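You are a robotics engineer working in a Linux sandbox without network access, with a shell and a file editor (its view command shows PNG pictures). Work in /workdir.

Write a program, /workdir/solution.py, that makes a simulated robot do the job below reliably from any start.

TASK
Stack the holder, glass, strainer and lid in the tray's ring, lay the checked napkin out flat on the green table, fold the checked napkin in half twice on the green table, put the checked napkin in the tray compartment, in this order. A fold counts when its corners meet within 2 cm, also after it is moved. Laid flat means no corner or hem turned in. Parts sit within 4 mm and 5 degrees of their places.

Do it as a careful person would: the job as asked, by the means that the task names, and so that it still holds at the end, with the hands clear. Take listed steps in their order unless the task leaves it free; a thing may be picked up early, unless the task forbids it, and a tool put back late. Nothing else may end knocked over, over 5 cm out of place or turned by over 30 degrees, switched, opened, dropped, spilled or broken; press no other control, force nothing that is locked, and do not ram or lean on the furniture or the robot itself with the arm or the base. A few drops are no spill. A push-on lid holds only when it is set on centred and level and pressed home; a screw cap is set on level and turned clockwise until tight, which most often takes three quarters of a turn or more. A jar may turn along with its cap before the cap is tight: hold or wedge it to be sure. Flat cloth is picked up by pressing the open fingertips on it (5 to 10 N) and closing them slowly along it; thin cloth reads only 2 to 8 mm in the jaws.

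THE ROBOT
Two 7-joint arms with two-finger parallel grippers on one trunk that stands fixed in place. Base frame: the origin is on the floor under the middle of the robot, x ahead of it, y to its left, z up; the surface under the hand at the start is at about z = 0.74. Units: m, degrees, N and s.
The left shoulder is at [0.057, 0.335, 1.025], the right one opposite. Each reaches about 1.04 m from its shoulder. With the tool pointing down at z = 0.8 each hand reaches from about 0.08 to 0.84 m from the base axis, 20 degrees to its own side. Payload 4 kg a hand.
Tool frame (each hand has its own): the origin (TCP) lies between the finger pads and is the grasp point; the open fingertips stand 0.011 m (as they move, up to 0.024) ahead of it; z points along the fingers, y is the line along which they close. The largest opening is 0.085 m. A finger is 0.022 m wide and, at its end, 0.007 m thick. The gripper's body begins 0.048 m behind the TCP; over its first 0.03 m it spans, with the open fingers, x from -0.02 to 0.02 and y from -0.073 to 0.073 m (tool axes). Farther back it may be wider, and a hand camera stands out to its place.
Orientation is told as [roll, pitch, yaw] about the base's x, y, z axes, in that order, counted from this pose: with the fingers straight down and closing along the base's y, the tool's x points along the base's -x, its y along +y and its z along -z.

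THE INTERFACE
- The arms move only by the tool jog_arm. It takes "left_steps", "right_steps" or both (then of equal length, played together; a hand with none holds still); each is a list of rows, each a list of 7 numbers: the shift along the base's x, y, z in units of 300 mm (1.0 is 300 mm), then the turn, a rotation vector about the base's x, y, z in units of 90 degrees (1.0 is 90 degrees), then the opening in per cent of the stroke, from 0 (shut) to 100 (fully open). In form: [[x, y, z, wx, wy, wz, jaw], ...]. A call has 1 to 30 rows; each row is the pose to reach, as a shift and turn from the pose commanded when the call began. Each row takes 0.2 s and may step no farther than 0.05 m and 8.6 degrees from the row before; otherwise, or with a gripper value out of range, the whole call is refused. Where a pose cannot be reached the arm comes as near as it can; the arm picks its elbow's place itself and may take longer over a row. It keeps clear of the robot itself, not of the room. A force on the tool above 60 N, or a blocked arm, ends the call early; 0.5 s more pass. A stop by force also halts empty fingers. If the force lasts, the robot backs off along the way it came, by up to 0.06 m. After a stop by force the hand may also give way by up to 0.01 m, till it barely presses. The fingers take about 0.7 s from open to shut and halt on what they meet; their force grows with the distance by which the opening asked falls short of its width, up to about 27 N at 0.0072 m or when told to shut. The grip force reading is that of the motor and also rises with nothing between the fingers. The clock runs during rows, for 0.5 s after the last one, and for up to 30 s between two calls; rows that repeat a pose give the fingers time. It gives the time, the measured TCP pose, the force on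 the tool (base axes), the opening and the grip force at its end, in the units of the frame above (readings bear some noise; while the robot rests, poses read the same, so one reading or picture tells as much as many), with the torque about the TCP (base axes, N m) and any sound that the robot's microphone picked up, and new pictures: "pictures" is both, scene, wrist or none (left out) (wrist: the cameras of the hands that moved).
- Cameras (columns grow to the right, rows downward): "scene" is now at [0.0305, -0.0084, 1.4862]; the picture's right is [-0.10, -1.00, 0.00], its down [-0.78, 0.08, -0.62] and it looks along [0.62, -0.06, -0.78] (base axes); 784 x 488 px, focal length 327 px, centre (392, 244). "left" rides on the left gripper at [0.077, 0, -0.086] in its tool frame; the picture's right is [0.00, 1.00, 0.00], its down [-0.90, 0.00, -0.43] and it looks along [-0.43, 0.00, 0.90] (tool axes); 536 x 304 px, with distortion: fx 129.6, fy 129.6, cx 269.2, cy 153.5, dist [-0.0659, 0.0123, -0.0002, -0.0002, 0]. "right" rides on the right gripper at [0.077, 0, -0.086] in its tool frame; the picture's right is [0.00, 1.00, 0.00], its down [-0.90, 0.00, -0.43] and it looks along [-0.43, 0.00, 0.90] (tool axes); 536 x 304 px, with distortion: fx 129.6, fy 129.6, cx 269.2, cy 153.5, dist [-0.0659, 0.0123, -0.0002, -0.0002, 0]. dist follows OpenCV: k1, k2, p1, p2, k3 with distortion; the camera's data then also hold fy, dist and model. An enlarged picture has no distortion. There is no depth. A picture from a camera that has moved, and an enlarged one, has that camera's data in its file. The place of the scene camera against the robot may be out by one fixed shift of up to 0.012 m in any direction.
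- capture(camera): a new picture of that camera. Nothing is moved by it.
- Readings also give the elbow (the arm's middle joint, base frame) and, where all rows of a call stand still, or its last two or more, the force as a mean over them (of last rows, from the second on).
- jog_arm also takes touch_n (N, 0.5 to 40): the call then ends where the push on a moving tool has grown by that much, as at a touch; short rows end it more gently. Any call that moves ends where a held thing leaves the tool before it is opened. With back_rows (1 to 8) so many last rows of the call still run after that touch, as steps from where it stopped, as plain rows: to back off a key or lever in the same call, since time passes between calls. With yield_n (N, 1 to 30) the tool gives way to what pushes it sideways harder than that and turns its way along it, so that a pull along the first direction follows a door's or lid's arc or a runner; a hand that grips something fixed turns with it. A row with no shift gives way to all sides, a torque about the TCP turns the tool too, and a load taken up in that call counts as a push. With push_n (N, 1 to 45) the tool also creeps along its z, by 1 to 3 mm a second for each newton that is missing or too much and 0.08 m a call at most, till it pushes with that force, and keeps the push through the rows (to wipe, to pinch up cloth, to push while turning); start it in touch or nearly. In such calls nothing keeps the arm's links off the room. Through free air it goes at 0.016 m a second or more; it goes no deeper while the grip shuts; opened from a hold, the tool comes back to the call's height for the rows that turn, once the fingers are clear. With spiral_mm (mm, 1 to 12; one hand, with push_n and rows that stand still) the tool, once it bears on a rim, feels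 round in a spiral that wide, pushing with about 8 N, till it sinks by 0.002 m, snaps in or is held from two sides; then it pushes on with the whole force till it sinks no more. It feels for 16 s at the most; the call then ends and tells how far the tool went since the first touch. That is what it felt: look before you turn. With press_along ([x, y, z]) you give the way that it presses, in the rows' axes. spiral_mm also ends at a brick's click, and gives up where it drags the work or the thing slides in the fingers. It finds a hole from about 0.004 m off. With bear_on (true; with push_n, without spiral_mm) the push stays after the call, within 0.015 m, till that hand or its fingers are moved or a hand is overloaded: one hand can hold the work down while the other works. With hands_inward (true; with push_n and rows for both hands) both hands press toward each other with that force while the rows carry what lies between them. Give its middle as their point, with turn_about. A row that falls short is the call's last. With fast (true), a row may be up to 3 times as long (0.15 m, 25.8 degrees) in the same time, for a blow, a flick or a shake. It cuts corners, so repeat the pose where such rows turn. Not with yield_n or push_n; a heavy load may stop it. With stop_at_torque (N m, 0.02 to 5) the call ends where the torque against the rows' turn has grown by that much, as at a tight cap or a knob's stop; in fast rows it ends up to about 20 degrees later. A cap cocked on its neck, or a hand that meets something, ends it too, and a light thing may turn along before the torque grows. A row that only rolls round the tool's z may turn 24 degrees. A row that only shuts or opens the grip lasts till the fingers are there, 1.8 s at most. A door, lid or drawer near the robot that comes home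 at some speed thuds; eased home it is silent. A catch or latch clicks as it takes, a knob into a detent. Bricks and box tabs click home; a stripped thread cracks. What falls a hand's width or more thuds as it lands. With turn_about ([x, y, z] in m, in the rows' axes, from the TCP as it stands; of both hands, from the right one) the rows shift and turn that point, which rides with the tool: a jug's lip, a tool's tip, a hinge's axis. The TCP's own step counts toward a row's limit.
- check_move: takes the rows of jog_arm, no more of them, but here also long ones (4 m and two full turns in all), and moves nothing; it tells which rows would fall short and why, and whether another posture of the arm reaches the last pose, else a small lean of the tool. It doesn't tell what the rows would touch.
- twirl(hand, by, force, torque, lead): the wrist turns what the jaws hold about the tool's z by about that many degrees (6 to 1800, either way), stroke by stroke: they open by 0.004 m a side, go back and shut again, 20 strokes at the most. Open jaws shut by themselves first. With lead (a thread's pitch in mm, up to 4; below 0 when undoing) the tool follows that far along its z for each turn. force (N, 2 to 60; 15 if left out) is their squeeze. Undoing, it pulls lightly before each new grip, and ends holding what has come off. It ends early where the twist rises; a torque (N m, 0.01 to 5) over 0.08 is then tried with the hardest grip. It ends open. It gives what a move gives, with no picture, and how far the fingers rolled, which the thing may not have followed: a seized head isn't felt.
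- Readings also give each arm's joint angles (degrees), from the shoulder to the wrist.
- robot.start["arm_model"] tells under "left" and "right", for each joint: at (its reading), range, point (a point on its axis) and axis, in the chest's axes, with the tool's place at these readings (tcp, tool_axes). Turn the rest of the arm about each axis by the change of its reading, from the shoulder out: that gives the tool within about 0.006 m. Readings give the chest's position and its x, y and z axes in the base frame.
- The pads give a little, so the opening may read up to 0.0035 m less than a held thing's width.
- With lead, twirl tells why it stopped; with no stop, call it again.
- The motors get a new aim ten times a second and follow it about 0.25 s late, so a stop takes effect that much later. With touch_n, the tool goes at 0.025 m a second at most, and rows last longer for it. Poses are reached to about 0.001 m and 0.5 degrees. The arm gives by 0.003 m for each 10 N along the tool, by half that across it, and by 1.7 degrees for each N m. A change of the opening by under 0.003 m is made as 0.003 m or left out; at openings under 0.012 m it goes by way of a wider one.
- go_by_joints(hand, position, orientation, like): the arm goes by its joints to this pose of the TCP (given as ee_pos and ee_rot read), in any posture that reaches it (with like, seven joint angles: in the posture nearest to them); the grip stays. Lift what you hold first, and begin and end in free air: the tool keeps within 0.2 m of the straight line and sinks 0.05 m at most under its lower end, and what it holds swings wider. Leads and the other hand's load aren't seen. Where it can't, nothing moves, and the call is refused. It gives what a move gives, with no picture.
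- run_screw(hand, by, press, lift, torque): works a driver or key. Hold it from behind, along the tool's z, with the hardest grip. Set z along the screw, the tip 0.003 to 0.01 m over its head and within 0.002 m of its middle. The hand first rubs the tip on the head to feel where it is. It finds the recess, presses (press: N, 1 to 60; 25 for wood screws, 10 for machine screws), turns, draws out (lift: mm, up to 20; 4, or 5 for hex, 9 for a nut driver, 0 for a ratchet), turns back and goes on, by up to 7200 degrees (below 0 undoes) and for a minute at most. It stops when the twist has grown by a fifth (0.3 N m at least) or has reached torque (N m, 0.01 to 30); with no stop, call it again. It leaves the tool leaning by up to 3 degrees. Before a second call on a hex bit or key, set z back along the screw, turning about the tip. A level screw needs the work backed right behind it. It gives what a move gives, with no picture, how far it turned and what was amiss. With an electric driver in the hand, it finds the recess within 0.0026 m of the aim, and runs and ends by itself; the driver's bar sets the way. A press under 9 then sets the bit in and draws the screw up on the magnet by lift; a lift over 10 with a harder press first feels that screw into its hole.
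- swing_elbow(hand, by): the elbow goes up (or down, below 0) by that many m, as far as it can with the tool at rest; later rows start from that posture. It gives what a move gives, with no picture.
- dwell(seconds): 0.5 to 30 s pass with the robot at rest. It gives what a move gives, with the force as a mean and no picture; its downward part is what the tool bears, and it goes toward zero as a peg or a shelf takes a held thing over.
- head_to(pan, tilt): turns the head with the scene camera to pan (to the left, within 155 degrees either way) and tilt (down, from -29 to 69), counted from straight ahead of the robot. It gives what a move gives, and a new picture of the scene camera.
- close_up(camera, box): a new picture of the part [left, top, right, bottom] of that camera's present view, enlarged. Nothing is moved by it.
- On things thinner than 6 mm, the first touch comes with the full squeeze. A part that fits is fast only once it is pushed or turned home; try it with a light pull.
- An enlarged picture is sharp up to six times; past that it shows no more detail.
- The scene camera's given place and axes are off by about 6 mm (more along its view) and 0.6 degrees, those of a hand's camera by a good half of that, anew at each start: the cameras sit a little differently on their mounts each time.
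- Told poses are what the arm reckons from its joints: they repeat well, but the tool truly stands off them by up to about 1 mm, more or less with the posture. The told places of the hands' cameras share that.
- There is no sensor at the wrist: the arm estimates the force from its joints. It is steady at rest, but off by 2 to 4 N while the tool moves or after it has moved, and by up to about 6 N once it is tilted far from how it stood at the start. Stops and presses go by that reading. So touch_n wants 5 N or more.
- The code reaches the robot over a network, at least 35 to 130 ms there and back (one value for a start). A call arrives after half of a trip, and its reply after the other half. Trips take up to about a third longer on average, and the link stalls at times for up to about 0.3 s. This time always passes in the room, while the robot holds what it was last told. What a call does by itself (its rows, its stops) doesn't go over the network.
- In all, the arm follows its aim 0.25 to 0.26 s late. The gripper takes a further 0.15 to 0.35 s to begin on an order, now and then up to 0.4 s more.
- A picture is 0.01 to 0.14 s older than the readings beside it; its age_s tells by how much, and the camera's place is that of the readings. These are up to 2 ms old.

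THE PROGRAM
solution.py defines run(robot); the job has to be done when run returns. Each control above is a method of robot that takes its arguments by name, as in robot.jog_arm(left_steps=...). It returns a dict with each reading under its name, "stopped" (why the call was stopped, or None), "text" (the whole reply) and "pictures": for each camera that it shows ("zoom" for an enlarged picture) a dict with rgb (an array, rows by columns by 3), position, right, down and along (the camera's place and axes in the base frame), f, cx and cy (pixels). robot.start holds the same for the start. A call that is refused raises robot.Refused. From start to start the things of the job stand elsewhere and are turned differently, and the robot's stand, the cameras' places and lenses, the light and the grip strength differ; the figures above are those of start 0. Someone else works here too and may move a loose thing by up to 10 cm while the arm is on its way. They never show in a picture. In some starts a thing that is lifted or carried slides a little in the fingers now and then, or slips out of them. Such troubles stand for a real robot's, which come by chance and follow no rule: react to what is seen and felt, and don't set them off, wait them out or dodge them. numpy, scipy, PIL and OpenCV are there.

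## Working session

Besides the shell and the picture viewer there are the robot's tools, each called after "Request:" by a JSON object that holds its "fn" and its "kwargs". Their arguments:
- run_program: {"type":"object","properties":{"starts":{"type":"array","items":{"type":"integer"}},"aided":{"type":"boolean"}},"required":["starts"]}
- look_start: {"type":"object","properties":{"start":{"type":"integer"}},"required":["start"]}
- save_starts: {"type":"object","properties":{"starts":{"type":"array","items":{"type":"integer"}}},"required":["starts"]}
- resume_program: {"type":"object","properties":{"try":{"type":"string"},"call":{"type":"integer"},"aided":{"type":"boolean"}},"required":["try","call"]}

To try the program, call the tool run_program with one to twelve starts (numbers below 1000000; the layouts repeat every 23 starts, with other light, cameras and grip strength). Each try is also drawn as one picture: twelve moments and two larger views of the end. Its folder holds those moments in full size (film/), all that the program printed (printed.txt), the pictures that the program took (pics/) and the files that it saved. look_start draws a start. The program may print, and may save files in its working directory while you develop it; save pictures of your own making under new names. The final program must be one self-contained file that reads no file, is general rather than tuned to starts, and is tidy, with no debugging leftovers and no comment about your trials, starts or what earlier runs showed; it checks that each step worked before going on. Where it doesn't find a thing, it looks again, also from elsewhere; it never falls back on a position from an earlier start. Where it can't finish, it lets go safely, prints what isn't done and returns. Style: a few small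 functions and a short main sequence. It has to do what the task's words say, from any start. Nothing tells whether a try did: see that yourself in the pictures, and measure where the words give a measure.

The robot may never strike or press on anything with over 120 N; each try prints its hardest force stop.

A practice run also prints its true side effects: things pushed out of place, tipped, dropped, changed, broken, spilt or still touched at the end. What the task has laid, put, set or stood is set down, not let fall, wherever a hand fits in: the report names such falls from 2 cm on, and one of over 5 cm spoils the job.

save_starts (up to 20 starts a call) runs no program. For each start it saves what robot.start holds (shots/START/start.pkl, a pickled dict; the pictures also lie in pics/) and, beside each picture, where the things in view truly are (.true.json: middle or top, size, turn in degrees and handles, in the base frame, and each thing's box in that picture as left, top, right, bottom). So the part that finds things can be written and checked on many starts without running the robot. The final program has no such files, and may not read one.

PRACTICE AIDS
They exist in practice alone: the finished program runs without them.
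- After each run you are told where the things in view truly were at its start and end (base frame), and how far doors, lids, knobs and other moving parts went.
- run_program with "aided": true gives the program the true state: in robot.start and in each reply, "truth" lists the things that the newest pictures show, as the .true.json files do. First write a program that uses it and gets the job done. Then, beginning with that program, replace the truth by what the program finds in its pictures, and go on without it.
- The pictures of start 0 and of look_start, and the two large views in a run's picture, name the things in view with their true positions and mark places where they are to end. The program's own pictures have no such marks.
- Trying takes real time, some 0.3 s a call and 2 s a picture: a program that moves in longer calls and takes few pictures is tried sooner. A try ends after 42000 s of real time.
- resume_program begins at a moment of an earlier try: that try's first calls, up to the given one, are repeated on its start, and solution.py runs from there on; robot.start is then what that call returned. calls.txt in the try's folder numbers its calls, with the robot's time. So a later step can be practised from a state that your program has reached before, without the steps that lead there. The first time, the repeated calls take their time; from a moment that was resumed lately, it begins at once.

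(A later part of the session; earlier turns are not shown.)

```bash
cd /workdir/src; cat fold.py
```

```text
# ---------------------------------------------------------------- handling the napkin

HOVER = 0.92
NEAR, FAR = (0, 1), (3, 2)
SPLAY = (14, -12)
TRAIL = 0.12
HANG = 0.175
# How hanging cloth is laid down: distance still to go, height, and share of the hands' roll.
LANDING = np.array([(0.22, HANG, 0), (0.185, 0.14, 0.3), (0.11, 0.08, 0.75), (0.04, 0.038, 1), (0, 0.023, 1)])


def parked(tray):
    """Where the hands wait, out of the scene camera's way to the right of the tray."""
    return {"left": (np.array([tray[0] - 0.1, max(0.1, tray[1]), 0.96]), tool(-255)),
            "right": (np.array([tray[0] - 0.085, min(-0.45, tray[1] - 0.54), 0.96]), tool(-255))}


def touching(point, axes, jaw, height):
    """The pose that has the fingertips' lowest edge at this height over point."""
    edge = fingertips(jaw / 100 * STROKE) * axes[:, 2] - 0.011 * np.clip(axes[2, 0] / 0.04, -1, 1) * axes[:, 0]
    edge -= 0.007 * np.clip(axes[2, 1] / 0.1, -1, 1) * axes[:, 1]
    return level(point) + UP * height - edge, axes, jaw


def abreast(points, pitches):
    """Holds (point, axes) for two hands that stand side by side and close across the line between them."""
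    way = points[1] - points[0]
    return {h: (p, within_reach(h, p + 0.045 * UP, tool(heading(way) - 180, pitch), -leftward(way)))
            for h, p, pitch in zip(HANDS, points, pitches)}


def towing(start, ahead, end):
    """Points on a smooth way from start to end, each with the heading of a napkin that trails behind it."""
    t = np.linspace(0, 1, 200)[:, None]
    lead = min(0.1, (end[1] - start[1]) / 3)
    out, bend = start + lead * ahead, np.array([end[0] - lead / 2, start[1] + lead, 0])
    points = level((1 - t) ** 3 * start + 3 * t * (1 - t) ** 2 * out + 3 * t ** 2 * (1 - t) * bend + t ** 3 * end)
    way = [(points[0], heading(ahead))]
    for before, point in zip(points, points[1:]):
        ahead = unit(point - before + TRAIL * ahead)
        if norm(point - way[-1][0]) > 0.016:
            way.append((point, heading(ahead)))
    return way + [(points[-1], heading(ahead))]


class Folder:
    """Spreads, folds and puts away the napkin with both hands."""

    def __init__(self, arms, eyes, tray):
        self.arms, self.eyes, self.tray = arms, eyes, tray
        self.park = parked(tray)
        self.stand_back()
        self.front = table_front(eyes.look("scene"), tray)
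        self.left = min(on_tray(tray, TRAY_SIZE * [i, j, 0] / 2)[1] for i in (-1, 1) for j in (-1, 1))
        self.middle = np.array([self.front + 0.21, self.left - 0.21, CLOTH])
        self.napkin = self.marks = self.pitches = None

    def tips(self, hand):
        position, axes = self.arms.pose(hand)
        return position + TIP * axes[:, 2]

    def stand_back(self):
        """Takes both hands up and out of the scene camera's way."""
        arms = self.arms
        arms.go({h: [aloft(h, self.tips(h), arms.pose(h)[1], HOVER)] for h in HANDS if self.tips(h)[2] < HOVER - 0.01})
        if not all(arms.arrived(h, *self.park[h]) for h in HANDS):
            arms.travel(self.park)

    def look(self):
        """Finds the napkin; if need be in a wider view, and with the hands farther aside."""
        for aside in (0, 0.14):
            self.park = {h: (p + [0, side * aside, 0], axes) for side, (h, (p, axes)) in zip((1, -1), self.park.items())}
            self.stand_back()
            for half in (0.22, 0.34, 0.5):
                self.napkin = spot_napkin(self.eyes.look("scene", self.middle, half), self.middle[2])
                if self.napkin:
                    return self.napkin
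        raise Trouble("the napkin is not to be seen")

    def hover(self, holds, jaw, height):
        """Brings the fingertips to this height over the holds."""
        if max(norm(level(self.tips(h) - point)) for h, (point, _) in holds.items()) > 0.08:
            self.arms.travel({h: aloft(h, *hold, HOVER) for h, hold in holds.items()}, jaw=jaw)
            self.arms.raise_elbows()
        self.arms.go({h: [touching(*hold, jaw, height)] for h, hold in holds.items()})

    def press_on(self, holds, jaw, force):
        """Sets the fingertips on the cloth; gives the options that keep them pressed there, or None if it was moved."""
        self.hover(holds, jaw, 0.785)
        if not self.napkin.still_in(self.eyes.look("scene", self.napkin.centre, 0.22)):
            return None
        offset = max(0.0, *(self.arms.state[h + "_force"][2] for h in holds))
        self.arms.go({h: [touching(*hold, jaw, TABLE + 0.004)] for h, hold in holds.items()}, step=0.021)
        return dict(push_n=force + offset, press_along=[0, 0, -1])

    def drag(self, pair, depth, goal):
        """Presses shut fingertips on the cloth this deep inside two corners and slides them to goal(corners, k)."""
        for _ in range(3):
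            corners = self.look().corners
            starts, ends = [inset(corners, k, depth) for k in pair], [goal(corners, k) for k in pair]
            yaw = np.clip(heading(starts[1] - starts[0]), -115, -65) - 180
            close = min(norm(starts[1] - starts[0]), norm(ends[1] - ends[0])) < 0.22
            holds = {}
            for h, a, b, pitch in zip(HANDS, starts, ends, (18, -12) if close else (6, -6)):
                farthest = max(a, b, key=lambda p: norm(p - SHOULDER[h]))
                holds[h] = a, within_reach(h, farthest + 0.04 * UP, tool(yaw, pitch))
            pressing = self.press_on(holds, 0, 6)
            if pressing:
                self.arms.go({h: [()] * 3 for h in HANDS}, **pressing)
                self.arms.go({h: [(self.arms.pose(h)[0] + level(b - a),)] for h, a, b in zip(HANDS, starts, ends)},
                             step=0.015, **pressing)
                return

    def lay_flat(self):
        """Pulls the corners out into a square beside the tray. A push inward first rolls out what is tucked under."""
        deep, wide = SIDE + 0.015, SIDE + 0.004
        square = np.array([[0, 0, 0], [0, -wide, 0], [deep, -wide, 0], [deep, 0, 0]]) + [self.front + 0.025, self.left - 0.038, CLOTH]
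        self.drag(NEAR, 0.02, lambda corners, k: inset(square, k, 0.02))
        for pair in (FAR, NEAR, FAR, NEAR, FAR):
            self.drag(pair, 0.045, lambda corners, k: inset(corners, k, 0.07))
            self.drag(pair, 0.02, lambda corners, k: inset(square, k, 0.02))
            if self.look().flat():
                self.marks = self.napkin.middle_mark(1), self.napkin.middle_mark(0)
                return
        raise Trouble("the napkin does not lie flat")

    def gather(self, holds, pressing, stages, toward=np.zeros(3)):
        """Shuts the pressing fingers in stages; tells whether all hold some cloth. The hands can follow one finger."""
        arms = self.arms
        for stage in stages:
            paths = {h: [] for h in holds}
            for h, (_, axes) in holds.items():
                tip = arms.pose(h)[0] + axes[:, 2] * fingertips(arms.jaw[h] / 100 * STROKE)
                for k, narrower in enumerate(stage):
                    # A row without a shift would wait for the fingers.
                    nudge = 0.001 * level(axes[:, 0]) * (k % 2 == 0)
                    follow = toward * (arms.jaw[h] - narrower) / 200 * STROKE
                    paths[h].append((tip + nudge + follow - axes[:, 2] * fingertips(narrower / 100 * STROKE), axes, narrower))
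            with suppress(Slipped):
                arms.go(paths, **pressing)
        with suppress(Slipped):
            arms.go({h: [(arms.pose(h)[0] + 0.003 * UP,), (None, None, 0)] for h in holds})
        if min(arms.width(h) for h in holds) > 0.0008:
            return True
        self.let_go(np.zeros(3), holds)
        return False

    def pinch(self, holds, jaw, firm):
        """Gathers a ridge of cloth in each hand. Fingers that have halted with less than the firm force shut anew."""
        pressing = self.press_on(holds, jaw, 8)
        if not (pressing and self.gather(holds, pressing, ((jaw, *range(jaw, 25, -8), 26), (18, 18)))):
            return False
        for _ in range(3):
            with suppress(Slipped):
                self.arms.go({h: [(None, None, 4), (None, None, 0)] for h in holds if self.arms.state[h + "_gripper_force"] < firm})
        return True

    def swing(self, stations, pull=0.0):
        """Carries the held edge through stations of (middle, height, heading, left roll, right roll)."""
        half = (norm(level(self.tips("right") - self.tips("left"))) + pull) / 2
        paths = {h: [] for h in HANDS}
        for middle, height, way, *rolls in stations:
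            for h, side, pitch, roll in zip(HANDS, (-1, 1), self.pitches, rolls):
                axes = turn(towards(way), roll) @ tool(way - 180, pitch)
                paths[h].append(aloft(h, middle + side * half * towards(way), axes, TABLE + height))
        if not self.arms.follow(paths, 0.035):
            raise Trouble("the hands cannot carry the napkin all the way")

    def held_edge(self):
        left, right = self.tips("left"), self.tips("right")
        return (left + right) / 2, heading(right - left)

    def let_go(self, ahead, hands=HANDS):
        """Opens the fingers, keeping the one over the cloth where it is, and draws them off."""
        paths = {}
        for hand in hands:
            position, axes = self.arms.pose(hand)
            paths[hand] = [(position + ahead * jaw / 200 * STROKE + 0.001 * k * UP, None, jaw) for k, jaw in enumerate((15, 30, 30, 30), 1)]
            paths[hand].append(aloft(hand, self.tips(hand) + 0.04 * ahead, axes, self.tips(hand)[2] + 0.035))
        self.arms.go(paths)

    def sight(self, ends, mark, jaw):
        """Measures both ends of a fold line with the hands' cameras; None if the cloth does not end there."""
        way = unit(ends[1] - ends[0])
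        self.hover(abreast([end - 0.035 * way for end in ends], SPLAY), jaw, 0.81)
        found = []
        for hand, end, inward in zip(HANDS, ends, (way, -way)):
            view = self.eyes.look(hand, end + 0.015 * inward, 0.05)
            found.append(cloth_edge(view, end + leftward(way) * way_to_mark(view, end, leftward(way), inward, mark), inward))
        return None if any(end is None for end in found) else found

    def take_across(self, ends, mark, insets, pitches, jaw, firm):
        """Pinches both ends of a fold line and lifts them until the two halves hang; tells whether that worked."""
        ends = self.sight(ends, mark, jaw)
        if ends is None:
            return False
        way = unit(ends[1] - ends[0])
        if not self.pinch(abreast((ends[0] + insets[0] * way, ends[1] - insets[1] * way), pitches), jaw, firm):
            return False
        self.pitches = pitches
        middle, way = self.held_edge()
        self.swing([(middle, height, way, 0, 0) for height in (0.03, HANG)], pull=0.003)
        return True

    def lay_down(self, end, way, ahead, first, last):
        """Trails the hanging cloth onto the table while the hands roll over, so that it leaves the fingers nearly straight."""
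        self.swing([(end - back * ahead, height, way, *np.add(first, share * np.subtract(last, first)))
                    for back, height, share in LANDING])
        self.let_go(ahead)

    def check_size(self, share, what):
        if abs(self.look().share / share - 1) > 0.12:
            raise Trouble(f"{what} has not come out even")

    def fold_once(self):
        """Lifts the middle line and lays the hanging halves down with the crease towards the tray.

        The half that comes to lie below is left a little longer, so that the next pinch takes both layers.
        """
        for _ in range(3):
            mark = self.marks[0] - 0.0005 / CHECK
            left, right = self.napkin.halfway(3, -mark), self.napkin.halfway(1, mark)
            if self.take_across(self.napkin.span(left, unit(right - left)), mark, (0.006, 0.022), (14, 14), 42, 15):
                break
            self.lay_flat()
        else:
            raise Trouble("the fingers do not get hold of the napkin")
        middle, way = self.held_edge()
        end = np.array([self.front + 0.02 + SIDE / 2, min(self.left - 0.13, -0.19), TABLE])
        self.swing([((middle + end - LANDING[0, 0] * towards(90)) / 2, HANG, way / 2, -25, -5)])
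        self.lay_down(end, 0, towards(90), (-45, -10), (-52, -43))
        self.check_size(1 / 2, "the first fold")

    def fold_again(self):
        """Lifts the middle of the folded strip and lays its halves down with the crease towards the robot."""
        for _ in range(3):
            napkin, mark = self.napkin, self.marks[1]
            ends = napkin.span(napkin.halfway(1, mark), -leftward(unit(napkin.corners[3] - napkin.corners[0])))
            if self.take_across(ends, mark, (0.004, 0.0035), SPLAY, 50, 0):
                break
            self.look()
        else:
            raise Trouble("the fingers do not get hold of the napkin")
        self.lay_down(np.array([0.56, self.held_edge()[0][1], TABLE]), -90, towards(180), (25, 25), (43, 43))
        self.check_size(1 / 4, "the second fold")

    def scoop(self, ahead):
        """Takes the middle of the crease that faces about this way with the left hand; gives the way it truly faces.

        One finger presses behind the crease and draws back, which raises the crease for the other finger to pass under.
        """
        for _ in range(3):
            corners = self.napkin.corners
            ahead = max(-leftward(unit(np.roll(corners, -1, 0) - corners)), key=lambda outward: outward @ ahead)
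            edge, axes = self.napkin.span(self.napkin.centre, ahead)[1], tool(heading(ahead) + 90)
            axes = within_reach("left", edge + 0.04 * UP, axes, ahead)
            self.hover({"left": (edge, axes)}, 50, 0.81)
            edge = cloth_edge(self.eyes.look("left", edge, 0.05), edge, -ahead)
            holds = edge is not None and {"left": (edge - 0.0055 * ahead, axes)}
            pressing = holds and self.press_on(holds, 34, 8)
            if pressing:
                self.arms.go({"left": [(), (), (self.arms.pose("left")[0] - 0.012 * ahead,)]}, step=0.003, **pressing)
                if self.gather(holds, pressing, ((26, 26), (18, 18), (10, 10)), -ahead):
                    return ahead
            self.look()
        raise Trouble("the fingers do not get hold of the folded napkin")

    def tow(self, ahead):
        """Draws the napkin over the table and the tray's rim. It stays low, as its halves would shift if it hung."""
        end = on_tray(self.tray, COMPARTMENT + [-0.018, 0.068, 0])
        places = [self.left - 0.12, self.left - 0.07, self.left - 0.03, self.left + 0.05, end[1] - 0.04, end[1]]
        path = []
        for k, (point, way) in enumerate(towing(self.tips("left"), ahead, end)):
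            axes = turn(towards(way + 90), np.interp(k, [0, 2, 9], [0, 10, 20])) @ tool(way + 90)
            path.append(aloft("left", point, axes, TABLE + np.interp(point[1], places, [0.012, 0.04, 0.06, 0.06, 0.035, 0.018])))
        if not self.arms.follow({"left": path}, 0.03):
            raise Trouble("the hand cannot draw the napkin all the way")
        self.let_go(towards(90), ["left"])

    def put_away(self):
        ahead = towards(180)
        for _ in range(3):
            try:
                self.tow(self.scoop(ahead))
                break
            except Slipped:
                ahead = towards(yaw_of(self.arms.pose("left")[1]) - 90)
                self.let_go(ahead, ["left"])
                self.look()
        self.middle = on_tray(self.tray, COMPARTMENT + 0.012 * UP)
        self.park["left"] = self.middle + [-0.05, 0.3, 0.22], tool(-255)
        corners = (self.look().corners - self.middle) @ turn(UP, self.tray[2])
        if (np.abs(corners) > COMPARTMENT_SIZE / 2).any() or abs(4 * self.napkin.share - 1) > 0.2:
            raise Trouble("the napkin does not lie folded in the compartment")
```

```bash
cd /workdir/src; cat xs.py xe.py lay.py dbg.py main.py
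```

```text
def filming(f,edge):
    f.arms.travel({'right':(level(edge)+[0,-0.14,0.90],tool(-270,-50))},jaw=100); f.arms.move('right',level(edge)+[0,-0.14,0.805])
    def after(r,a,paths,*x,**k):
        if G.get('trace') and paths: f.eyes.look('right',level(edge)+[0.015,0,0.75],0.035); c,_=corners(); print('   c',None if c is None else np.round((c[[0,3,2,1],:2]-G['c'][[0,3,2,1],:2])*1000).astype(int).T.tolist())
    hook(Arms,'go',after)
def scoop2(f,ahead,stages,inside=0.018,force=8):
    """stages: lists of (inner finger shift, jaw, roll)"""
    A=f.arms; corners=f.napkin.corners
    ahead=max(-leftward(unit(np.roll(corners,-1,0)-corners)),key=lambda o:o@ahead)
    edge,axes=f.napkin.span(f.napkin.centre,ahead)[1],tool(heading(ahead)+90)
    axes=within_reach('left',edge+0.04*UP,axes,ahead)
    f.hover({'left':(edge,axes)},50,0.81); edge=cloth_edge(f.eyes.look('left',edge,0.05),edge,-ahead)
    def pose(inner,jaw,roll):
        x=turn(leftward(ahead),roll)@axes; w=jaw/100*STROKE; y=x[:,1]*np.sign(x[:,1]@ahead)
        return inner+y*w/2-x[:,2]*fingertips(w),x,jaw
    def inner():
        p,x=A.pose('left'); w=A.jaw['left']/100*STROKE; return p+x[:,2]*fingertips(w)-x[:,1]*np.sign(x[:,1]@ahead)*w/2
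    s0=stages[0][0]; at=level(edge)-inside*ahead; G['trace']=True
    A.go({'left':[pose(at+UP*0.775,*s0[1:])]}); off=max(0,A.state['left_force'][2])
    A.go({'left':[pose(at+UP*(TABLE+0.007),*s0[1:])]},step=0.021)
    for st in stages:
        z=inner()[2]
        A.go({'left':[pose(at+UP*z-ahead*s/1000+0.001*(k%2==0)*leftward(ahead),j,r) for k,(s,j,r) in enumerate(st)]},push_n=force+off,press_along=[0,0,-1])
    A.go({'left':[(A.pose('left')[0]+0.003*UP,),(None,None,0)]}); G['trace']=False
    return ahead
SCOOPS={
 'A':(20,[[(0,34,0)]*2+[(3,34,0),(6,34,0),(9,34,0),(12,34,0)],[(12,26,0)]*2,[(12,18,0)]*2,[(12,10,0)]*2]),
 'B':(36,[[(0,58,4.5)]*3+[(0,50,5.2),(0,42,6),(0,34,7.2),(0,26,9)],[(0,18,11)]*2]),
 'C':(24,[[(0,42,6)]*3+[(0,34,7.2),(0,26,9)],[(0,18,6)]*2,[(0,10,0)]*2]),
 'D':(22,[[(0,34,8)]*2+[(3,34,8),(6,34,8)],[(6,26,9)]*2,[(6,18,11)]*2,[(6,10,11)]*2])}
def trial(f,name,last):
    A=f.arms; c0,_=corners(); inside,stages=SCOOPS[name]
    try: ahead=scoop2(f,towards(180),stages,inside/1000)
    except Slipped: ahead=towards(180); G['trace']=False
    w,g=A.width('left'),A.state['left_gripper_force']
    if w>0.0008:
        try:
            if last: f.tow(ahead); f.middle=on_tray(f.tray,COMPARTMENT+0.012*UP); f.park['left']=f.middle+[-0.05,0.3,0.22],tool(-255)
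            else:
                ax=turn(leftward(ahead),15)@tool(heading(ahead)+90); t=f.tips('left')
                A.go({'left':[aloft('left',t+0.02*ahead,ax,TABLE+0.015),aloft('left',t+0.04*ahead,ax,TABLE+0.018)]},step=0.015); f.let_go(ahead,['left'])
        except Slipped: name+=' SLIP'; f.let_go(ahead,['left'])
    else: f.let_go(np.zeros(3),['left'])
    f.look(); c,_=corners()
    print(f"## scoop {name} w {w*1e4:.0f}@{g:.0f} moved {np.round((c-c0)[[0,3,2,1]]@ahead*1000).astype(int).tolist()} share {f.napkin.share*4:.2f} top {TRUTH['checked napkin']['top_z']} max {round(max(norm(p-q) for p in c for q in c)*1000)}")
def dev(robot):
    v=pick([7,8,9,12,2,1,13,3,14,15,16,18],mode=['base','rot','in8'],jaw=[44,50],len=[22,22,19,19]); tracer()
    f=cloth_only(robot); f.lay_flat(); f.fold_once(); ta,sw,ld=f.take_across,f.swing,f.lay_down
    globals()['LANDING']=np.array([(0.22,HANG,0),(0.185,0.14,0.2),(0.11,0.082,0.6),(0.04,0.042,1),(0,0.031,1)] if v['len']==22 else [(0.19,HANG,0),(0.16,0.14,0.15),(0.09,0.082,0.55),(0.025,0.042,0.95),(0,0.031,1)])
    f.lay_down=lambda end,way,ahead,first,last:ld(end+[0.05,0,0],way,ahead,first,(68,68))
    f.take_across=lambda e,m,i,p,j,fm:ta(e,m,*(((0.004,0.008),(14,4)) if v['mode']=='in8' else (i,p)),v['jaw'],fm)
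    if v['mode']=='rot':
        def s2(st,pull=0.0):
            if pull: sw(st[:1],pull=pull); f.pitches=(18,2); return sw([st[1]]*2,pull=1e-6)
            return sw(st)
    else: s2=lambda st,pull=0.0:sw(st,pull=pull/(3 if v['mode']=='in8' else 1))
    def s3(st,pull=0.0):
        s2(st,pull)
        if not pull: print('## lean',[round(angle(f.arms.pose(h)[1][:,2],-UP)) for h in HANDS])
    f.swing=s3
    try: f.fold_again()
    finally: packet(f,'fold2',180,False)
    trial(f,'C',True)
    packet(f,'final',85,False)
LAYOUTS=np.array([[0.632,-0.328],[0.562,-0.107],[0.634,-0.294],[0.639,-0.208],[0.623,-0.239],[0.629,-0.196],[0.642,-0.208],[0.581,-0.125],[0.64,-0.091],[0.666,-0.23],[0.713,-0.197],[0.706,-0.291],[0.677,-0.258],[0.675,-0.157],[0.684,-0.291],[0.603,-0.328],[0.626,-0.146],[0.685,-0.264],[0.634,-0.264],[0.518,-0.161],[0.615,-0.303],[0.604,-0.194],[0.597,-0.297]])
def layout(): return int(norm(LAYOUTS-LOG['truth0']['checked napkin']['centre'][:2]).argmin())
def print(*a,**k):
    t=' '.join(map(str,a)); open('full.txt','a').write(t+'\n')
    if t.startswith(('TROUBLE','Stopped','The job')): builtins.print(t[:200])
def packet(f,tag,way,look=True):
    if look: peek(f,tag)
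    c,_=corners(); a=-towards(way); s=leftward(a)
    d=[[int(round(1000*(c[k]-c[0])@u)) for k in (3,2,1)] for u in (a,s)]
    print(f'## {tag} along {d[0]} lat {d[1]} max {round(max(norm(p-q) for p in c for q in c)*1000)}')
def cloth_only(robot):
    arms=Arms(robot); eyes=Eyes(robot,arms); st=Stacker(arms,eyes,survey(arms,eyes)); st.find_ring(); st.rise()
    return Folder(arms,eyes,st.tray)
def tracer():
    def after(r,a,paths,*x,**k):
        if G.get('trace') and paths: print('   trace',now(),[(round(a.jaw[h]),round(a.width(h)*1e4),round(a.state[h+'_gripper_force']),round(a.state[h+'_force'][2]),round(float((a.pose(h)[0]+a.pose(h)[1][:,2]*fingertips(a.width(h)))[2]*1000-740),1)) for h in HANDS])
    hook(Arms,'go',after)
    hook(Folder,'gather',lambda *a,**k:G.update(trace=False),lambda *a,**k:G.update(trace=True))
def pick(order,**factors):
    L=layout(); k=order.index(L); v={n:x[k%len(x)] for n,x in factors.items()}; print('## layout',L,v); return v


import pickle, time, traceback
def truth(r): return {t['name']:t for t in r.get('truth',[])}
def show(a,h,tag=''):
    l=a.state; print(f"{l['time_s']} {tag} {h} p={l[h+'_ee_pos']} r={l[h+'_ee_rot']} F={l[h+'_force']} w={l[h+'_gripper_width']} g={l[h+'_gripper_force']}")
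def pack(pic):
    d={k:v for k,v in pic.items() if k!='rgb'}; d['png']=cv2.imencode('.png',pic['rgb'])[1]; return d
np.set_printoptions(precision=4,suppress=True,linewidth=170)
NAMES={'holder':'glass holder','glass':'tea glass','strainer':'tea strainer','lid':'strainer lid','ring':'tea tray'}
LOG={'pics':[],'notes':[]}; TRUTH={}; G={}
def now(): return G['arms'].state['time_s']
def spy(robot):
    orig=robot.close_up
    class R:
        def __getattr__(s,k): return getattr(robot,k)
        def close_up(s,**kw):
            r=orig(**kw); d=pack(r['pictures']['zoom']); d.update(cam=kw['camera'],box=kw['box'],truth=truth(r),t=now()); LOG['pics'].append(d); TRUTH.update(truth(r)); return r
        def jog_arm(s,**kw):
            r=robot.jog_arm(**kw)
            if r['stopped'] and 'touch_n' not in kw: print(r['time_s'],'  STOP',r['stopped'][:160])
            for x in r['text'].split('\n'):
                if 'reach' in x or 'sound' in x.lower() or 'left the' in x: print(r['time_s'],'  !',x[:160])
            return r
        def swing_elbow(s,**kw):
            e=G['arms'].state[kw['hand']+'_elbow']; r=robot.swing_elbow(**kw); print(now(),'  elbow',kw['hand'],np.round(e,2),np.round(r[kw['hand']+'_elbow'],2)); return r
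        def go_by_joints(s,**kw): print(now(),'  BY JOINTS',kw['hand']); return robot.go_by_joints(**kw)
    TRUTH.update(truth(robot.start)); LOG['truth0']=dict(TRUTH); LOG['start']={k:pack(v) for k,v in robot.start['pictures'].items()}
    return R()
def hook(owner,name,after=None,before=None):
    get,put=(owner.__getitem__,owner.__setitem__) if isinstance(owner,dict) else (lambda k:getattr(owner,k),lambda k,v:setattr(owner,k,v))
    f=get(name)
    def g(*a,**k):
        if before: before(*a,**k)
        r=f(*a,**k)
        if after:
            try: after(r,*a,**k)
            except Exception: traceback.print_exc()
        return r
    put(name,g)
def note(tag,part,ref=None):
    t=TRUTH.get(NAMES[part.shape.name])
    LOG['notes'].append(dict(tag=tag,name=part.shape.name,n=len(LOG['pics']),foot=part.foot,axis=part.axis,truth=t,pose=G['arms'].pose('left'),ref=ref))
    print(f"{now()} {tag} {part.shape.name} mid {part.middle} tilt {angle(part.axis,UP):.1f} sc {part.score:.2f}",'' if part.handle is None else 'h %.0f'%heading(part.handle),'' if ref is None else f'off {np.round((part.foot-ref)*1000,1)}','| true',t and (t.get('centre'),t.get('tilt'),t.get('yaw')))
def dump():
    LOG.update(fix=G['eyes'].fix,green=G['eyes'].green)
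    if 'f' in G: LOG.update(tray=G['f'].tray,marks=G['f'].marks)
    pickle.dump(LOG,open('log.pkl','wb'))
def corners():
    t=TRUTH.get('checked napkin')
    if not t: return None,''
    c=np.array(t['own_corners']); return c,f"true {c.tolist()} sides {np.round(norm(c-np.roll(c,-1,0))*1000)} diag {np.round(norm(c[:2]-c[2:])*1000)} top {t['top_z']} open {t['lies_open']}"
def seen(n,f):
    c,txt=corners(); LOG['notes'].append(dict(tag='look',name='napkin',n=len(LOG['pics']),corners=n.corners,truth=TRUTH.get('checked napkin')))
    e='' if c is None or n.share<0.53 else np.round([(q-c[norm(c-q).argmin()])[:2]*1000 for q in n.corners]).astype(int).tolist()
    print(f"{now()} look {txt}\n      seen {np.round(n.corners[:,:2],3).tolist() if c is None or n.share<0.53 else ''} share {n.share:.3f} err {e} checks {[round(float(np.ptp(n.ruler(k)[1])),2) for k in range(4)]} sharp {[round(float(n.sharpness(k))*1000,1) for k in range(4)]}")
def peek(f,tag):
    f.eyes.look('scene',f.middle+[0,0.05,0.04],0.25); c,txt=corners()
    LOG['notes'].append(dict(tag=tag,name='napkin',n=len(LOG['pics']),corners=None,truth=TRUTH.get('checked napkin'))); print(now(),tag,txt); return c
def pinched(r,f,holds,*a,**k):
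    A=f.arms; hs=list(holds); way=unit(holds['right'][0]-holds['left'][0]) if len(hs)==2 else towards(-90)
    print(now(),'pinch',r,[(A.width(h),A.state[h+'_gripper_force'],A.state[h+'_force'][2]) for h in hs],'drift',[round(float((f.tips(h)-holds[h][0])@leftward(way))*1000,1) for h in hs])
    c=peek(f,'pinched')
    if c is not None: print('      along',np.round((c-f.tips('left'))@leftward(way)*1000).tolist())
    if len(hs)==1: rel('scooped')
def rel(tag):
    c,_=corners()
    if c is None: return
    d=lambda a,b:np.round((c[a]-c[b])*1000).astype(int).tolist()
    print(f'>> {tag}: c3-c0 {d(3,0)} c2-c1 {d(2,1)} c1-c0 {d(1,0)} c2-c0 {d(2,0)} max {round(max(norm(a-b) for a in c for b in c)*1000)}')
def sighted(r,f,ends,mark,*a):
    print(now(),'sight',mark,'shift',None if r is None else [np.round((a-b)[:2]*1000,1).tolist() for a,b in zip(r,ends)],'ends',None if r is None else np.round(r,4)[:,:2].tolist())
    if r is not None and norm(r[0]-r[1])<0.2:
        v=G['view']; w=unit(r[0]-r[1]); hem=f.marks[0]-5.34
        s=[way_to_mark(v,r[1]+0.045*w,w,sg*leftward(w),hem+0.045/CHECK) for sg in (1,-1)]; print('      stagger',np.round(np.array(s)*1000,1))
def swung(r,f,stations,**k):
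    if k.get('pull') and len(stations)>1: peek(f,'hang'); rel('hang'); print('      grips',[(f.arms.width(h),f.arms.state[h+'_gripper_force']) for h in HANDS])
def watch(arms,tray):
    st=Sighting(Shape('s',[(34,0),(34,132)],[(1,1)],(1,1),[(0,1)]*3,clear=True),on_tray(tray,RING_PLACE),UP); rows=arms.rows
    def spied(paths,step,swing):
        r=rows(paths,step,swing)
        for h in r:
            g=min(st.gap(hand_points(p,a,j/100*STROKE)) for p,a,j in r[h])
            if g<0.028: print(f'{now()}   NEAR stack {h} {g:.3f}')
        return r
    arms.rows=spied
def hooks():
    g=globals()
    hook(Arms,'__init__',lambda r,a,*_:G.update(arms=a)); hook(Eyes,'__init__',lambda r,e,*_:G.update(eyes=e))
    hook(Eyes,'look',lambda r,*a:G.update(view=r))
    hook(g,'survey',lambda r,a,e:print(now(),'tray',r,{k:np.round(v*1000,1).tolist() for k,v in e.fix.items()},(TRUTH.get('tea tray') or {}).get('centre')))
    hook(g,'fit_tray',lambda r,v,k=None:G.setdefault('trays',[]).append(r and np.round(r[0]*[1000,1000,1],1).tolist()))
    hook(Stacker,'build',lambda r,s:print('trays',G['trays']))
    hook(g,'measure',lambda r,p,*a:note('measure',r,p.foot)); hook(g,'spot',lambda r,*a:note('spot',r))
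    hook(Stacker,'pick',lambda r,s,p,h,a:show(s.arms,'left',('picked' if r else 'MISSED')+(' top' if h is p.shape.hold else ' WAIST')))
    hook(Stacker,'lower',lambda r,s,p:show(s.arms,'left','lowered' if r else 'NOT HOME'))
    hook(Stacker,'seated',lambda r,s,sh,*a:print(now(),'seated',sh.name,r,'real',round(time.time()-G['t0'])))
    hook(Folder,'__init__',lambda r,f,a,e,t:(G.update(f=f),watch(a,t),print('front',f.front,'left',f.left)))
    hook(Folder,'look',seen); hook(Folder,'gather',pinched); hook(Folder,'sight',sighted); hook(Folder,'swing',swung)
    hook(Folder,'press_on',lambda r,*a:r or print(now(),'MOVED'))
    for k in ('lay_flat','fold_once','fold_again','put_away'): hook(Folder,k,lambda r,f,k=k:(print(now(),'==',k,'done; real',round(time.time()-G['t0'])),k=='lay_flat' or rel(k)))
def resume(robot,run):
    import glob
    o=pickle.load(open(glob.glob(f'/workdir/runs/{run}*/log.pkl')[0],'rb'))
    st=dict(robot.dwell(seconds=0.5)); st['pictures']={c:robot.capture(camera=c)['pictures'][c] for c in CAMERAS}
    robot.start=st; arms=Arms(robot); eyes=Eyes(robot,arms); eyes.fix=o['fix']; eyes.green=o['green']
    return arms,eyes,o
job=run
def run(robot):
    G['t0']=time.time(); robot=spy(robot); hooks()
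    try: dev(robot)
    except Trouble as e: print('TROUBLE',e)
    finally: dump(); print('real',time.time()-G['t0'])
def dev(robot): job(robot)
def folder(robot,run,look=True):
    arms,eyes,o=resume(robot,run); sb=Folder.stand_back; Folder.stand_back=lambda s:None
    tf=table_front; globals()['table_front']=lambda v,t:round((t[0]-0.205)/0.025)*0.025-0.002
    f=Folder(arms,eyes,o['tray']); Folder.stand_back=sb; f.marks=o['marks']
    if look: f.look()
    return f

import builtins
def print(*a,**k):
    t=' '.join(map(str,a)); open('full.txt','a').write(t+'\n')
    if G.get('quiet',True) and (' true [' in t or '| true' in t or t.startswith(('front','      along'))) and not t.startswith('>>'): return
    builtins.print(t)
def variant():
    import glob
    done=''.join(open(p).read() for p in glob.glob('/workdir/runs/0[3-9]*/printed.txt')+glob.glob('/workdir/runs/[1-9]*/printed.txt'))
    for k,v in V.items():
        if f'VARIANT {k} ' not in done: print('VARIANT',k,v); return v
    raise Trouble('no variant left')
def stage(f,tag,wrist=False):
    peek(f,tag); c,_=corners(); L,R=f.tips('left'),f.tips('right'); w=unit(level(R-L)); n=leftward(w)
    if c is None: return
    d=lambda a,b:np.round(np.array([(c[a]-c[b])@w,(c[a]-c[b])@n,c[a][2]-c[b][2]])*1000).astype(int).tolist()
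    lean=[[round(float(np.degrees(np.arcsin(f.arms.pose(h)[1][:,2]@u)))) for u in (w,n)] for h in HANDS]
    print(f">> {tag}: c3-c0 {d(3,0)} c2-c1 {d(2,1)} back {np.round((L-c)@n*1000).astype(int).tolist()} z {np.round((c[:,2]-TABLE)*1000).astype(int).tolist()} lean {lean}")
    if wrist:
        for h in HANDS: f.eyes.look(h)


# ---------------------------------------------------------------- the job

def let_go_safely(arms):
    """Sets down whatever the hands hold and lifts them clear."""
    holding = [h for h in HANDS if arms.jaw[h] < 1 and arms.width(h) > 0.0008]
    with suppress(Slipped):
        arms.go({h: [(level(arms.pose(h)[0]) + UP * (TABLE + 0.03),)] for h in holding}, step=0.005, touch_n=6)
    arms.go({h: [(None, None, min(100, 100 * (arms.width(h) + 0.02) / STROKE))] for h in holding})
    arms.go({h: [(arms.pose(h)[0] + UP * max(0, 0.96 - arms.pose(h)[0][2]),)] for h in HANDS})


def steps(arms, eyes):
    """Does the job, pausing after each of its steps."""
    stacker = Stacker(arms, eyes, survey(arms, eyes))
    yield stacker.build()
    folder = Folder(arms, eyes, stacker.tray)
    yield folder.lay_flat()
    yield folder.fold_once()
    yield folder.fold_again()
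    yield folder.put_away()
    yield stacker.check()


def run(robot):
    arms = Arms(robot)
    left_to_do = ["the stack", "laying the napkin flat", "the first fold", "the second fold", "putting the napkin away",
                  "the last check of the stack"]
    try:
        for _ in steps(arms, Eyes(robot, arms)):
            left_to_do.pop(0)
        print("The job is done.")
    except (Trouble, robot.Refused) as trouble:
        print(f"Stopped: {trouble}. Not done: {', '.join(left_to_do)}.")
        let_go_safely(arms)
```

```bash
cd /workdir/src; cat core.py napkin.py
```

```text
from collections import namedtuple
from contextlib import suppress
from itertools import cycle, product

import cv2
import numpy as np
from scipy.ndimage import gaussian_filter1d
from scipy.optimize import least_squares
from scipy.spatial.transform import Rotation

HANDS = ("left", "right")
UP = np.array([0.0, 0.0, 1.0])
TABLE = 0.74
STROKE = 0.085
WRIST = 0.3095
SHOULDER = {"left": np.array([0.057, 0.335, 1.025]), "right": np.array([0.057, -0.335, 1.025])}
FINGERS_DOWN = np.diag([-1.0, 1.0, -1.0])


class Trouble(Exception):
    """A step did not work out."""


class Slipped(Trouble):
    """What a hand held has left it."""


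# ---------------------------------------------------------------- geometry

def norm(v):
    return np.linalg.norm(v, axis=-1)


def unit(v):
    v = np.asarray(v, float)
    return v / (norm(v)[..., None] + 1e-12)


def level(v):
    return np.asarray(v, float) * [1, 1, 0]


def heading(v):
    return np.degrees(np.arctan2(v[1], v[0]))


def towards(degrees):
    return np.array([np.cos(np.radians(degrees)), np.sin(np.radians(degrees)), 0.0])


def leftward(way):
    return np.cross(UP, way)


def turn(axis, degrees):
    return Rotation.from_rotvec(unit(axis) * np.radians(degrees)).as_matrix()


def angle(a, b):
    return np.degrees(np.arccos(np.clip(unit(a) @ unit(b), -1, 1)))


def tool(yaw, pitch=0.0):
    """Tool axes: fingers down, turned by yaw, leaning to the camera's side by pitch."""
    return turn(UP, yaw) @ FINGERS_DOWN @ turn([0, 1, 0], pitch)


def bearing(hand, point):
    return heading(point - SHOULDER[hand])


def wrap(degrees):
    return (degrees + 180) % 360 - 180


def align(a, b):
    """The smallest turn that takes direction a to direction b."""
    return turn(np.cross(a, b), angle(a, b))


def yaw_of(axes):
    return heading(-(align(axes[:, 2], -UP) @ axes)[:, 0])


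def twist(hand, position, axes):
    """About how far the last joint stands from the middle of its range."""
    return wrap(bearing(hand, position) - 180 - yaw_of(axes))


def stretch(hand, position, axes):
    """Distance from shoulder to wrist."""
    return norm(position - WRIST * axes[:, 2] - SHOULDER[hand])


def reachable(hand, position, axes):
    return 0.255 < stretch(hand, position, axes) < 0.712 and abs(twist(hand, position, axes)) < 150


def fingertips(width):
    """How far the fingertips stand ahead of the TCP at this opening."""
    return 0.0245 - 0.0135 * (width / STROKE) ** 2.2


TIP = fingertips(0)


def within_reach(hand, tip, axes, hinge=None):
    """These axes, leaning from or to the shoulder as far as it takes to get the shut fingertips to tip."""
    hinge = -leftward(level(tip - SHOULDER[hand])) if hinge is None else hinge
    for lean in sorted(range(-20, 56), key=abs):
        leaning = turn(hinge, lean) @ axes
        if 0.275 < stretch(hand, tip - TIP * leaning[:, 2], leaning) < 0.703:
            return leaning
    return axes


def aloft(hand, point, axes, height):
    """The pose that has the fingertips at this height over point."""
    tip = level(point) + UP * height
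    axes = within_reach(hand, tip, axes)
    return tip - TIP * axes[:, 2], axes


# ---------------------------------------------------------------- arms

class Arms:
    """Moves the hands along straight lines and keeps the newest readings."""

    def __init__(self, robot):
        self.robot = robot
        self.state = robot.start
        self.jaw = {h: min(100.0, 100 * self.width(h) / STROKE) for h in HANDS}

    def pose(self, hand):
        axes = Rotation.from_euler("xyz", self.state[hand + "_ee_rot"], degrees=True).as_matrix()
        return np.array(self.state[hand + "_ee_pos"], float), axes @ FINGERS_DOWN

    def width(self, hand):
        return self.state[hand + "_gripper_width"]

    def wait(self, seconds):
        self.state = self.robot.dwell(seconds=seconds)

    def rows(self, paths, step, swing):
        """Cuts paths of (position, axes, jaw) into rows; None keeps a value."""
        now = {h: (*self.pose(h), self.jaw[h]) for h in paths}
        rows = {h: [] for h in paths}
        for points in zip(*paths.values()):
            goal = {h: [old if new is None else new for old, new in zip(now[h], (*p, None, None, None))]
                    for h, p in zip(paths, points)}
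            spin = {h: Rotation.from_matrix(goal[h][1] @ now[h][1].T).as_rotvec() for h in paths}
            need = max(max(norm(goal[h][0] - now[h][0]) / step, np.degrees(norm(spin[h])) / swing) for h in paths)
            count = max(1, int(np.ceil(need - 1e-6)))
            for h in paths:
                (p, axes, jaw), (p1, _, jaw1) = now[h], goal[h]
                rows[h] += [(p + t * (p1 - p), Rotation.from_rotvec(t * spin[h]).as_matrix() @ axes, jaw + t * (jaw1 - jaw))
                            for t in np.arange(1, count + 1) / count]
            now = goal
        return rows

    def go(self, paths, step=0.045, swing=8.0, **options):
        """Plays the paths of one or both hands together; tells why it stopped early, if it did."""
        rows = self.rows(paths, step, swing)
        while any(rows.values()):
            steps = {}
            for h in rows:
                p0, axes0 = self.pose(h)
                steps[h] = np.array([[*(p - p0) / 0.3, *Rotation.from_matrix(axes @ axes0.T).as_rotvec() / (np.pi / 2),
                                      np.clip(jaw, 0, 100)] for p, axes, jaw in rows[h][:30]])
            count = min(int(np.cumprod(norm(s[:, 3:6]) < 1.75).sum()) for s in steps.values())
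            self.state = self.robot.jog_arm(**{h + "_steps": s[:count].tolist() for h, s in steps.items()}, **options)
            for h in rows:
                self.jaw[h] = rows[h][count - 1][2]
                rows[h] = rows[h][count:]
            if "left the tool" in (self.state["stopped"] or ""):
                raise Slipped("what the hand held has slipped out")
            if self.state["stopped"] or "out of reach" in self.state["text"]:
                return self.state["stopped"] or "out of reach"
        return None

    def follow(self, paths, step):
        """Plays paths to their end, passing over rows that fall short; tells whether the hands got there."""
        rows = self.rows(paths, step, 8.0)
        while self.go(rows):
            nearest = sum(norm([row[0] for row in rows[h]] - self.pose(h)[0]) for h in rows).argmin()
            rows = {h: rows[h][nearest + 1:] for h in rows}
        return all(norm(self.pose(h)[0] - paths[h][-1][0]) < 0.02 for h in paths)

    def raise_elbows(self):
        """Sets elbows upright that have sunk towards the other arm."""
        for hand, side in zip(HANDS, (1, -1)):
            position, axes = self.pose(hand)
            outward = side * leftward(unit(level(position - WRIST * axes[:, 2] - SHOULDER[hand])))
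            if (self.state[hand + "_elbow"] - SHOULDER[hand]) @ outward < -0.05:
                with suppress(self.robot.Refused):
                    self.state = self.robot.swing_elbow(hand=hand, by=0.3)

    def move(self, hand, position=None, axes=None, jaw=None, **options):
        return self.go({hand: [(position, axes, jaw)]}, **options)

    def arrived(self, hand, position, axes):
        p, now = self.pose(hand)
        return norm(p - position) < 0.005 and Rotation.from_matrix(axes @ now.T).magnitude() < 0.05

    def route(self, hand, position, axes, jaw):
        """A straight path that turns the hand the way round that its last joint allows."""
        p0, axes0 = self.pose(hand)
        joint = self.state[hand + "_joint angles"][6] * (1 if hand == "left" else -1)
        twist0 = joint + wrap(twist(hand, p0, axes0) - joint)
        spin = wrap(bearing(hand, position) - bearing(hand, p0)) - twist(hand, position, axes) + twist0
        lean0, lean1 = (Rotation.from_matrix(align(-UP, a[:, 2])).as_rotvec() for a in (axes0, axes))
        count = int(max(norm(position - p0) / 0.044, (abs(spin) + np.degrees(norm(lean1 - lean0))) / 7.9)) + 1
        return [(p0 + t * (position - p0),
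                 Rotation.from_rotvec(lean0 + t * (lean1 - lean0)).as_matrix() @ tool(yaw_of(axes0) + t * spin), jaw)
                for t in np.arange(1, count + 1) / count]

    def travel(self, goals, jaw=None):
        """Takes hands through free air to their (position, axes)."""
        paths = {h: self.route(h, *goal, jaw) for h, goal in goals.items()}
        count = max(map(len, paths.values()))
        self.go({h: path + path[-1:] * (count - len(path)) for h, path in paths.items()})
        for hand, (position, axes) in goals.items():
            if not self.arrived(hand, position, axes):
                self.go({hand: self.route(hand, position, axes, jaw)})
            if not self.arrived(hand, position, axes):
                self.change_posture(hand, position, axes)

    def change_posture(self, hand, position, axes):
        side = 1 if hand == "left" else -1
        like = [-side * bearing(hand, position), 35, 0, 80, 0, 65, side * twist(hand, position, axes)]
        orientation = Rotation.from_matrix(axes @ FINGERS_DOWN).as_euler("xyz", degrees=True)
        try:
            self.state = self.robot.go_by_joints(hand=hand, position=position.tolist(),
                                                 orientation=orientation.tolist(), like=[float(q) for q in like])
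        except self.robot.Refused:
            raise Trouble(f"the {hand} hand cannot get where it is needed") from None


# ---------------------------------------------------------------- seeing the napkin

SIDE = 0.314
CHECK = 0.0291
OFF_MIDDLE = 0.19
CLOTH = TABLE + 0.001


class Napkin:
    """The napkin's outline, with its corners in the order near left, near right, far right, far left.

    Places on the cloth are counted in checks, with whole numbers on the red stripes.
    """

    def __init__(self, view, outline):
        self.view, self.outline = view, outline
        self.share = cv2.contourArea(np.float32(outline[:, :2])) / SIDE ** 2
        hull = outline[cv2.convexHull(np.float32(outline[:, :2]), returnPoints=False)[:, 0]]
        quads = [widest_quad(hull, start) for start in range(0, 90, 15)]
        corners = max(quads, key=lambda quad: cv2.contourArea(np.float32(quad[:, :2])))
        self.centre = corners.mean(0)
        diagonals = np.array([towards(135 + 90 * k) for k in range(4)])
        self.corners = max((np.roll(corners, k, 0) for k in range(4)),
                           key=lambda c: (unit(c - self.centre) * diagonals).sum() - 8 * max(0, 0.24 - norm(c[1] - c[2])))

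    def span(self, point, way):
        """Where the line through point along way enters and leaves the cloth."""
        near = self.outline[np.abs((self.outline - point) @ leftward(way)) < 0.012]
        along = (near - point) @ way
        middle = (along.min() + along.max()) / 2
        return point + way * np.median(along[along < middle]), point + way * np.median(along[along >= middle])

    def ruler(self, k):
        """Points along the side from corner k, and the count of checks at each."""
        a, b = self.corners[k], self.corners[(k + 1) % 4]
        way, t = unit(b - a), np.arange(0, norm(b - a), 0.001)
        points = a + t[:, None] * way
        red = stripes(self.view, points, leftward(way))
        wave = (red - red.mean()) * np.exp(-2j * np.pi * t / CHECK) * np.clip(np.minimum(t, t[-1] - t) / 0.008, 0, 1)
        return points, t / CHECK + np.unwrap(np.angle(gaussian_filter1d(wave, 20, mode="constant"))) / (2 * np.pi)

    def middle_mark(self, k):
        """Where the middle of this side and of the opposite one falls: a little before or behind a stripe."""
        marks = [sign * self.ruler(side)[1][[0, -1]].mean() for sign, side in ((1, k), (-1, (k + 2) % 4))]
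        return np.copysign(OFF_MIDDLE, np.sin(2 * np.pi * np.array(marks)).sum())

    def halfway(self, k, mark):
        """The point near the middle of the side from corner k where the checks show this mark."""
        points, checks = self.ruler(k)
        return points[np.abs(checks - mark - np.round(checks[[0, -1]].mean() - mark)).argmin()]

    def sharpness(self, k):
        """How far corner k stands out from the hems beside it; a corner that is turned in is blunt."""
        near = self.outline[np.abs(norm(self.outline - self.corners[k]) - 0.014) < 0.002] - self.corners[k]
        inward = unit(inset(self.corners, k, 1) - self.corners[k])
        sides = [near[near @ leftward(inward) * sign > 0] @ inward for sign in (1, -1)]
        return np.mean([side.mean() if len(side) else 0 for side in sides])

    def flat(self):
        """Whether the whole area, all the checks along each hem and four sharp corners show."""
        return self.share > 0.955 and all(np.ptp(self.ruler(k)[1]) > 10.4 and self.sharpness(k) > 0.0072 for k in range(4))

    def still_in(self, view):
        """Whether a newer view shows no table where the cloth was."""
        inside = self.outline + 0.007 * unit(self.centre - self.outline)
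        return np.mean(redness(view.sample(view.project(inside))) < 0.1) < 0.07


def inset(corners, k, depth):
    return corners[k] + depth * (unit(corners[(k + 1) % 4] - corners[k]) + unit(corners[k - 1] - corners[k]))


def widest_quad(hull, start):
    """Four points of the hull, anticlockwise, that enclose as much as any near them."""
    quad = np.array([hull[(hull @ towards(start + 90 * k)).argmax()] for k in range(4)])
    for k in list(range(4)) * 3:
        quad[k] = hull[(hull @ leftward(quad[k - 1] - quad[(k + 1) % 4])).argmax()]
    return quad


def spot_napkin(view, z=CLOTH):
    """The patch of red checks, if all of it is in view."""
    red = redness(view.image)
    cloth = cv2.morphologyEx(np.uint8((red > 0.17) & (blueness(view.image) > -0.14)), cv2.MORPH_OPEN, np.ones((5, 5)))
    checks = np.uint8((red > 0.75) & (cloth > 0))
    count, labels = cv2.connectedComponents(cloth)
    votes = np.bincount(labels[checks > 0], minlength=count)
    if votes.max() < 150:
        return None
    patch = np.uint8(labels == votes.argmax())
    pixels = max(cv2.findContours(patch, cv2.RETR_EXTERNAL, cv2.CHAIN_APPROX_NONE)[0], key=len)[:, 0]
    outline = view.onto(pixels, z)
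    unchecked = cv2.distanceTransform(1 - checks, cv2.DIST_L2, 3)[patch > 0].max() / view.scale(outline[0])
    if pixels.min() < 2 or (pixels.max(0) > np.array(patch.shape[::-1]) - 3).any() or unchecked > 0.05:
        return None
    return Napkin(view, outline)


def stripes(view, points, aside):
    """How red the cloth is beside each point, over the width of one check."""
    band = points[:, None] + np.arange(0.01, 0.01 + CHECK, 0.002)[:, None] * aside
    return np.nan_to_num(redness(view.sample(view.project(band)))).mean(1)


def way_to_mark(view, point, way, aside, mark):
    """How far it is along way from point to the nearest place where the checks show this mark."""
    t = np.arange(-1, 1, 0.02)
    wave = stripes(view, point + CHECK * t[:, None] * way, aside) * (1 + np.cos(np.pi * t))
    return CHECK * np.angle((wave * np.exp(2j * np.pi * (t + mark))).sum()) / (2 * np.pi)


def cloth_edge(view, point, inward):
    """Where the cloth begins on the line through point; None if that is not near."""
    t = np.arange(-0.016, 0.0161, 0.0005)
    band = point + t[:, None, None] * inward + np.linspace(-0.018, 0.018, 13)[:, None] * leftward(inward)
    red = redness(view.sample(view.project(band)))
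    table = np.median(red[:4])
    covered = (red > table + 0.13).mean(1)
    if not abs(table) < 0.12 or covered[:4].mean() > 0.2 or covered[-4:].mean() < 0.8:
        return None
    return point + inward * (t[-1] - 0.0005 * covered.sum())


def table_front(view, tray):
    """The x of the table's near edge to the right of the tray."""
    grid = plan_grid(0.002, TABLE, (0.15, tray[1] - 0.5), (tray[0], tray[1] - 0.15))
    green = np.abs(redness(view.sample(view.project(grid)))) < 0.12
    solid = cv2.erode(np.uint8(green), np.ones((9, 1)), anchor=(0, 0)).mean(1) > 0.3
    return grid[solid.argmax(), 0, 0]
```

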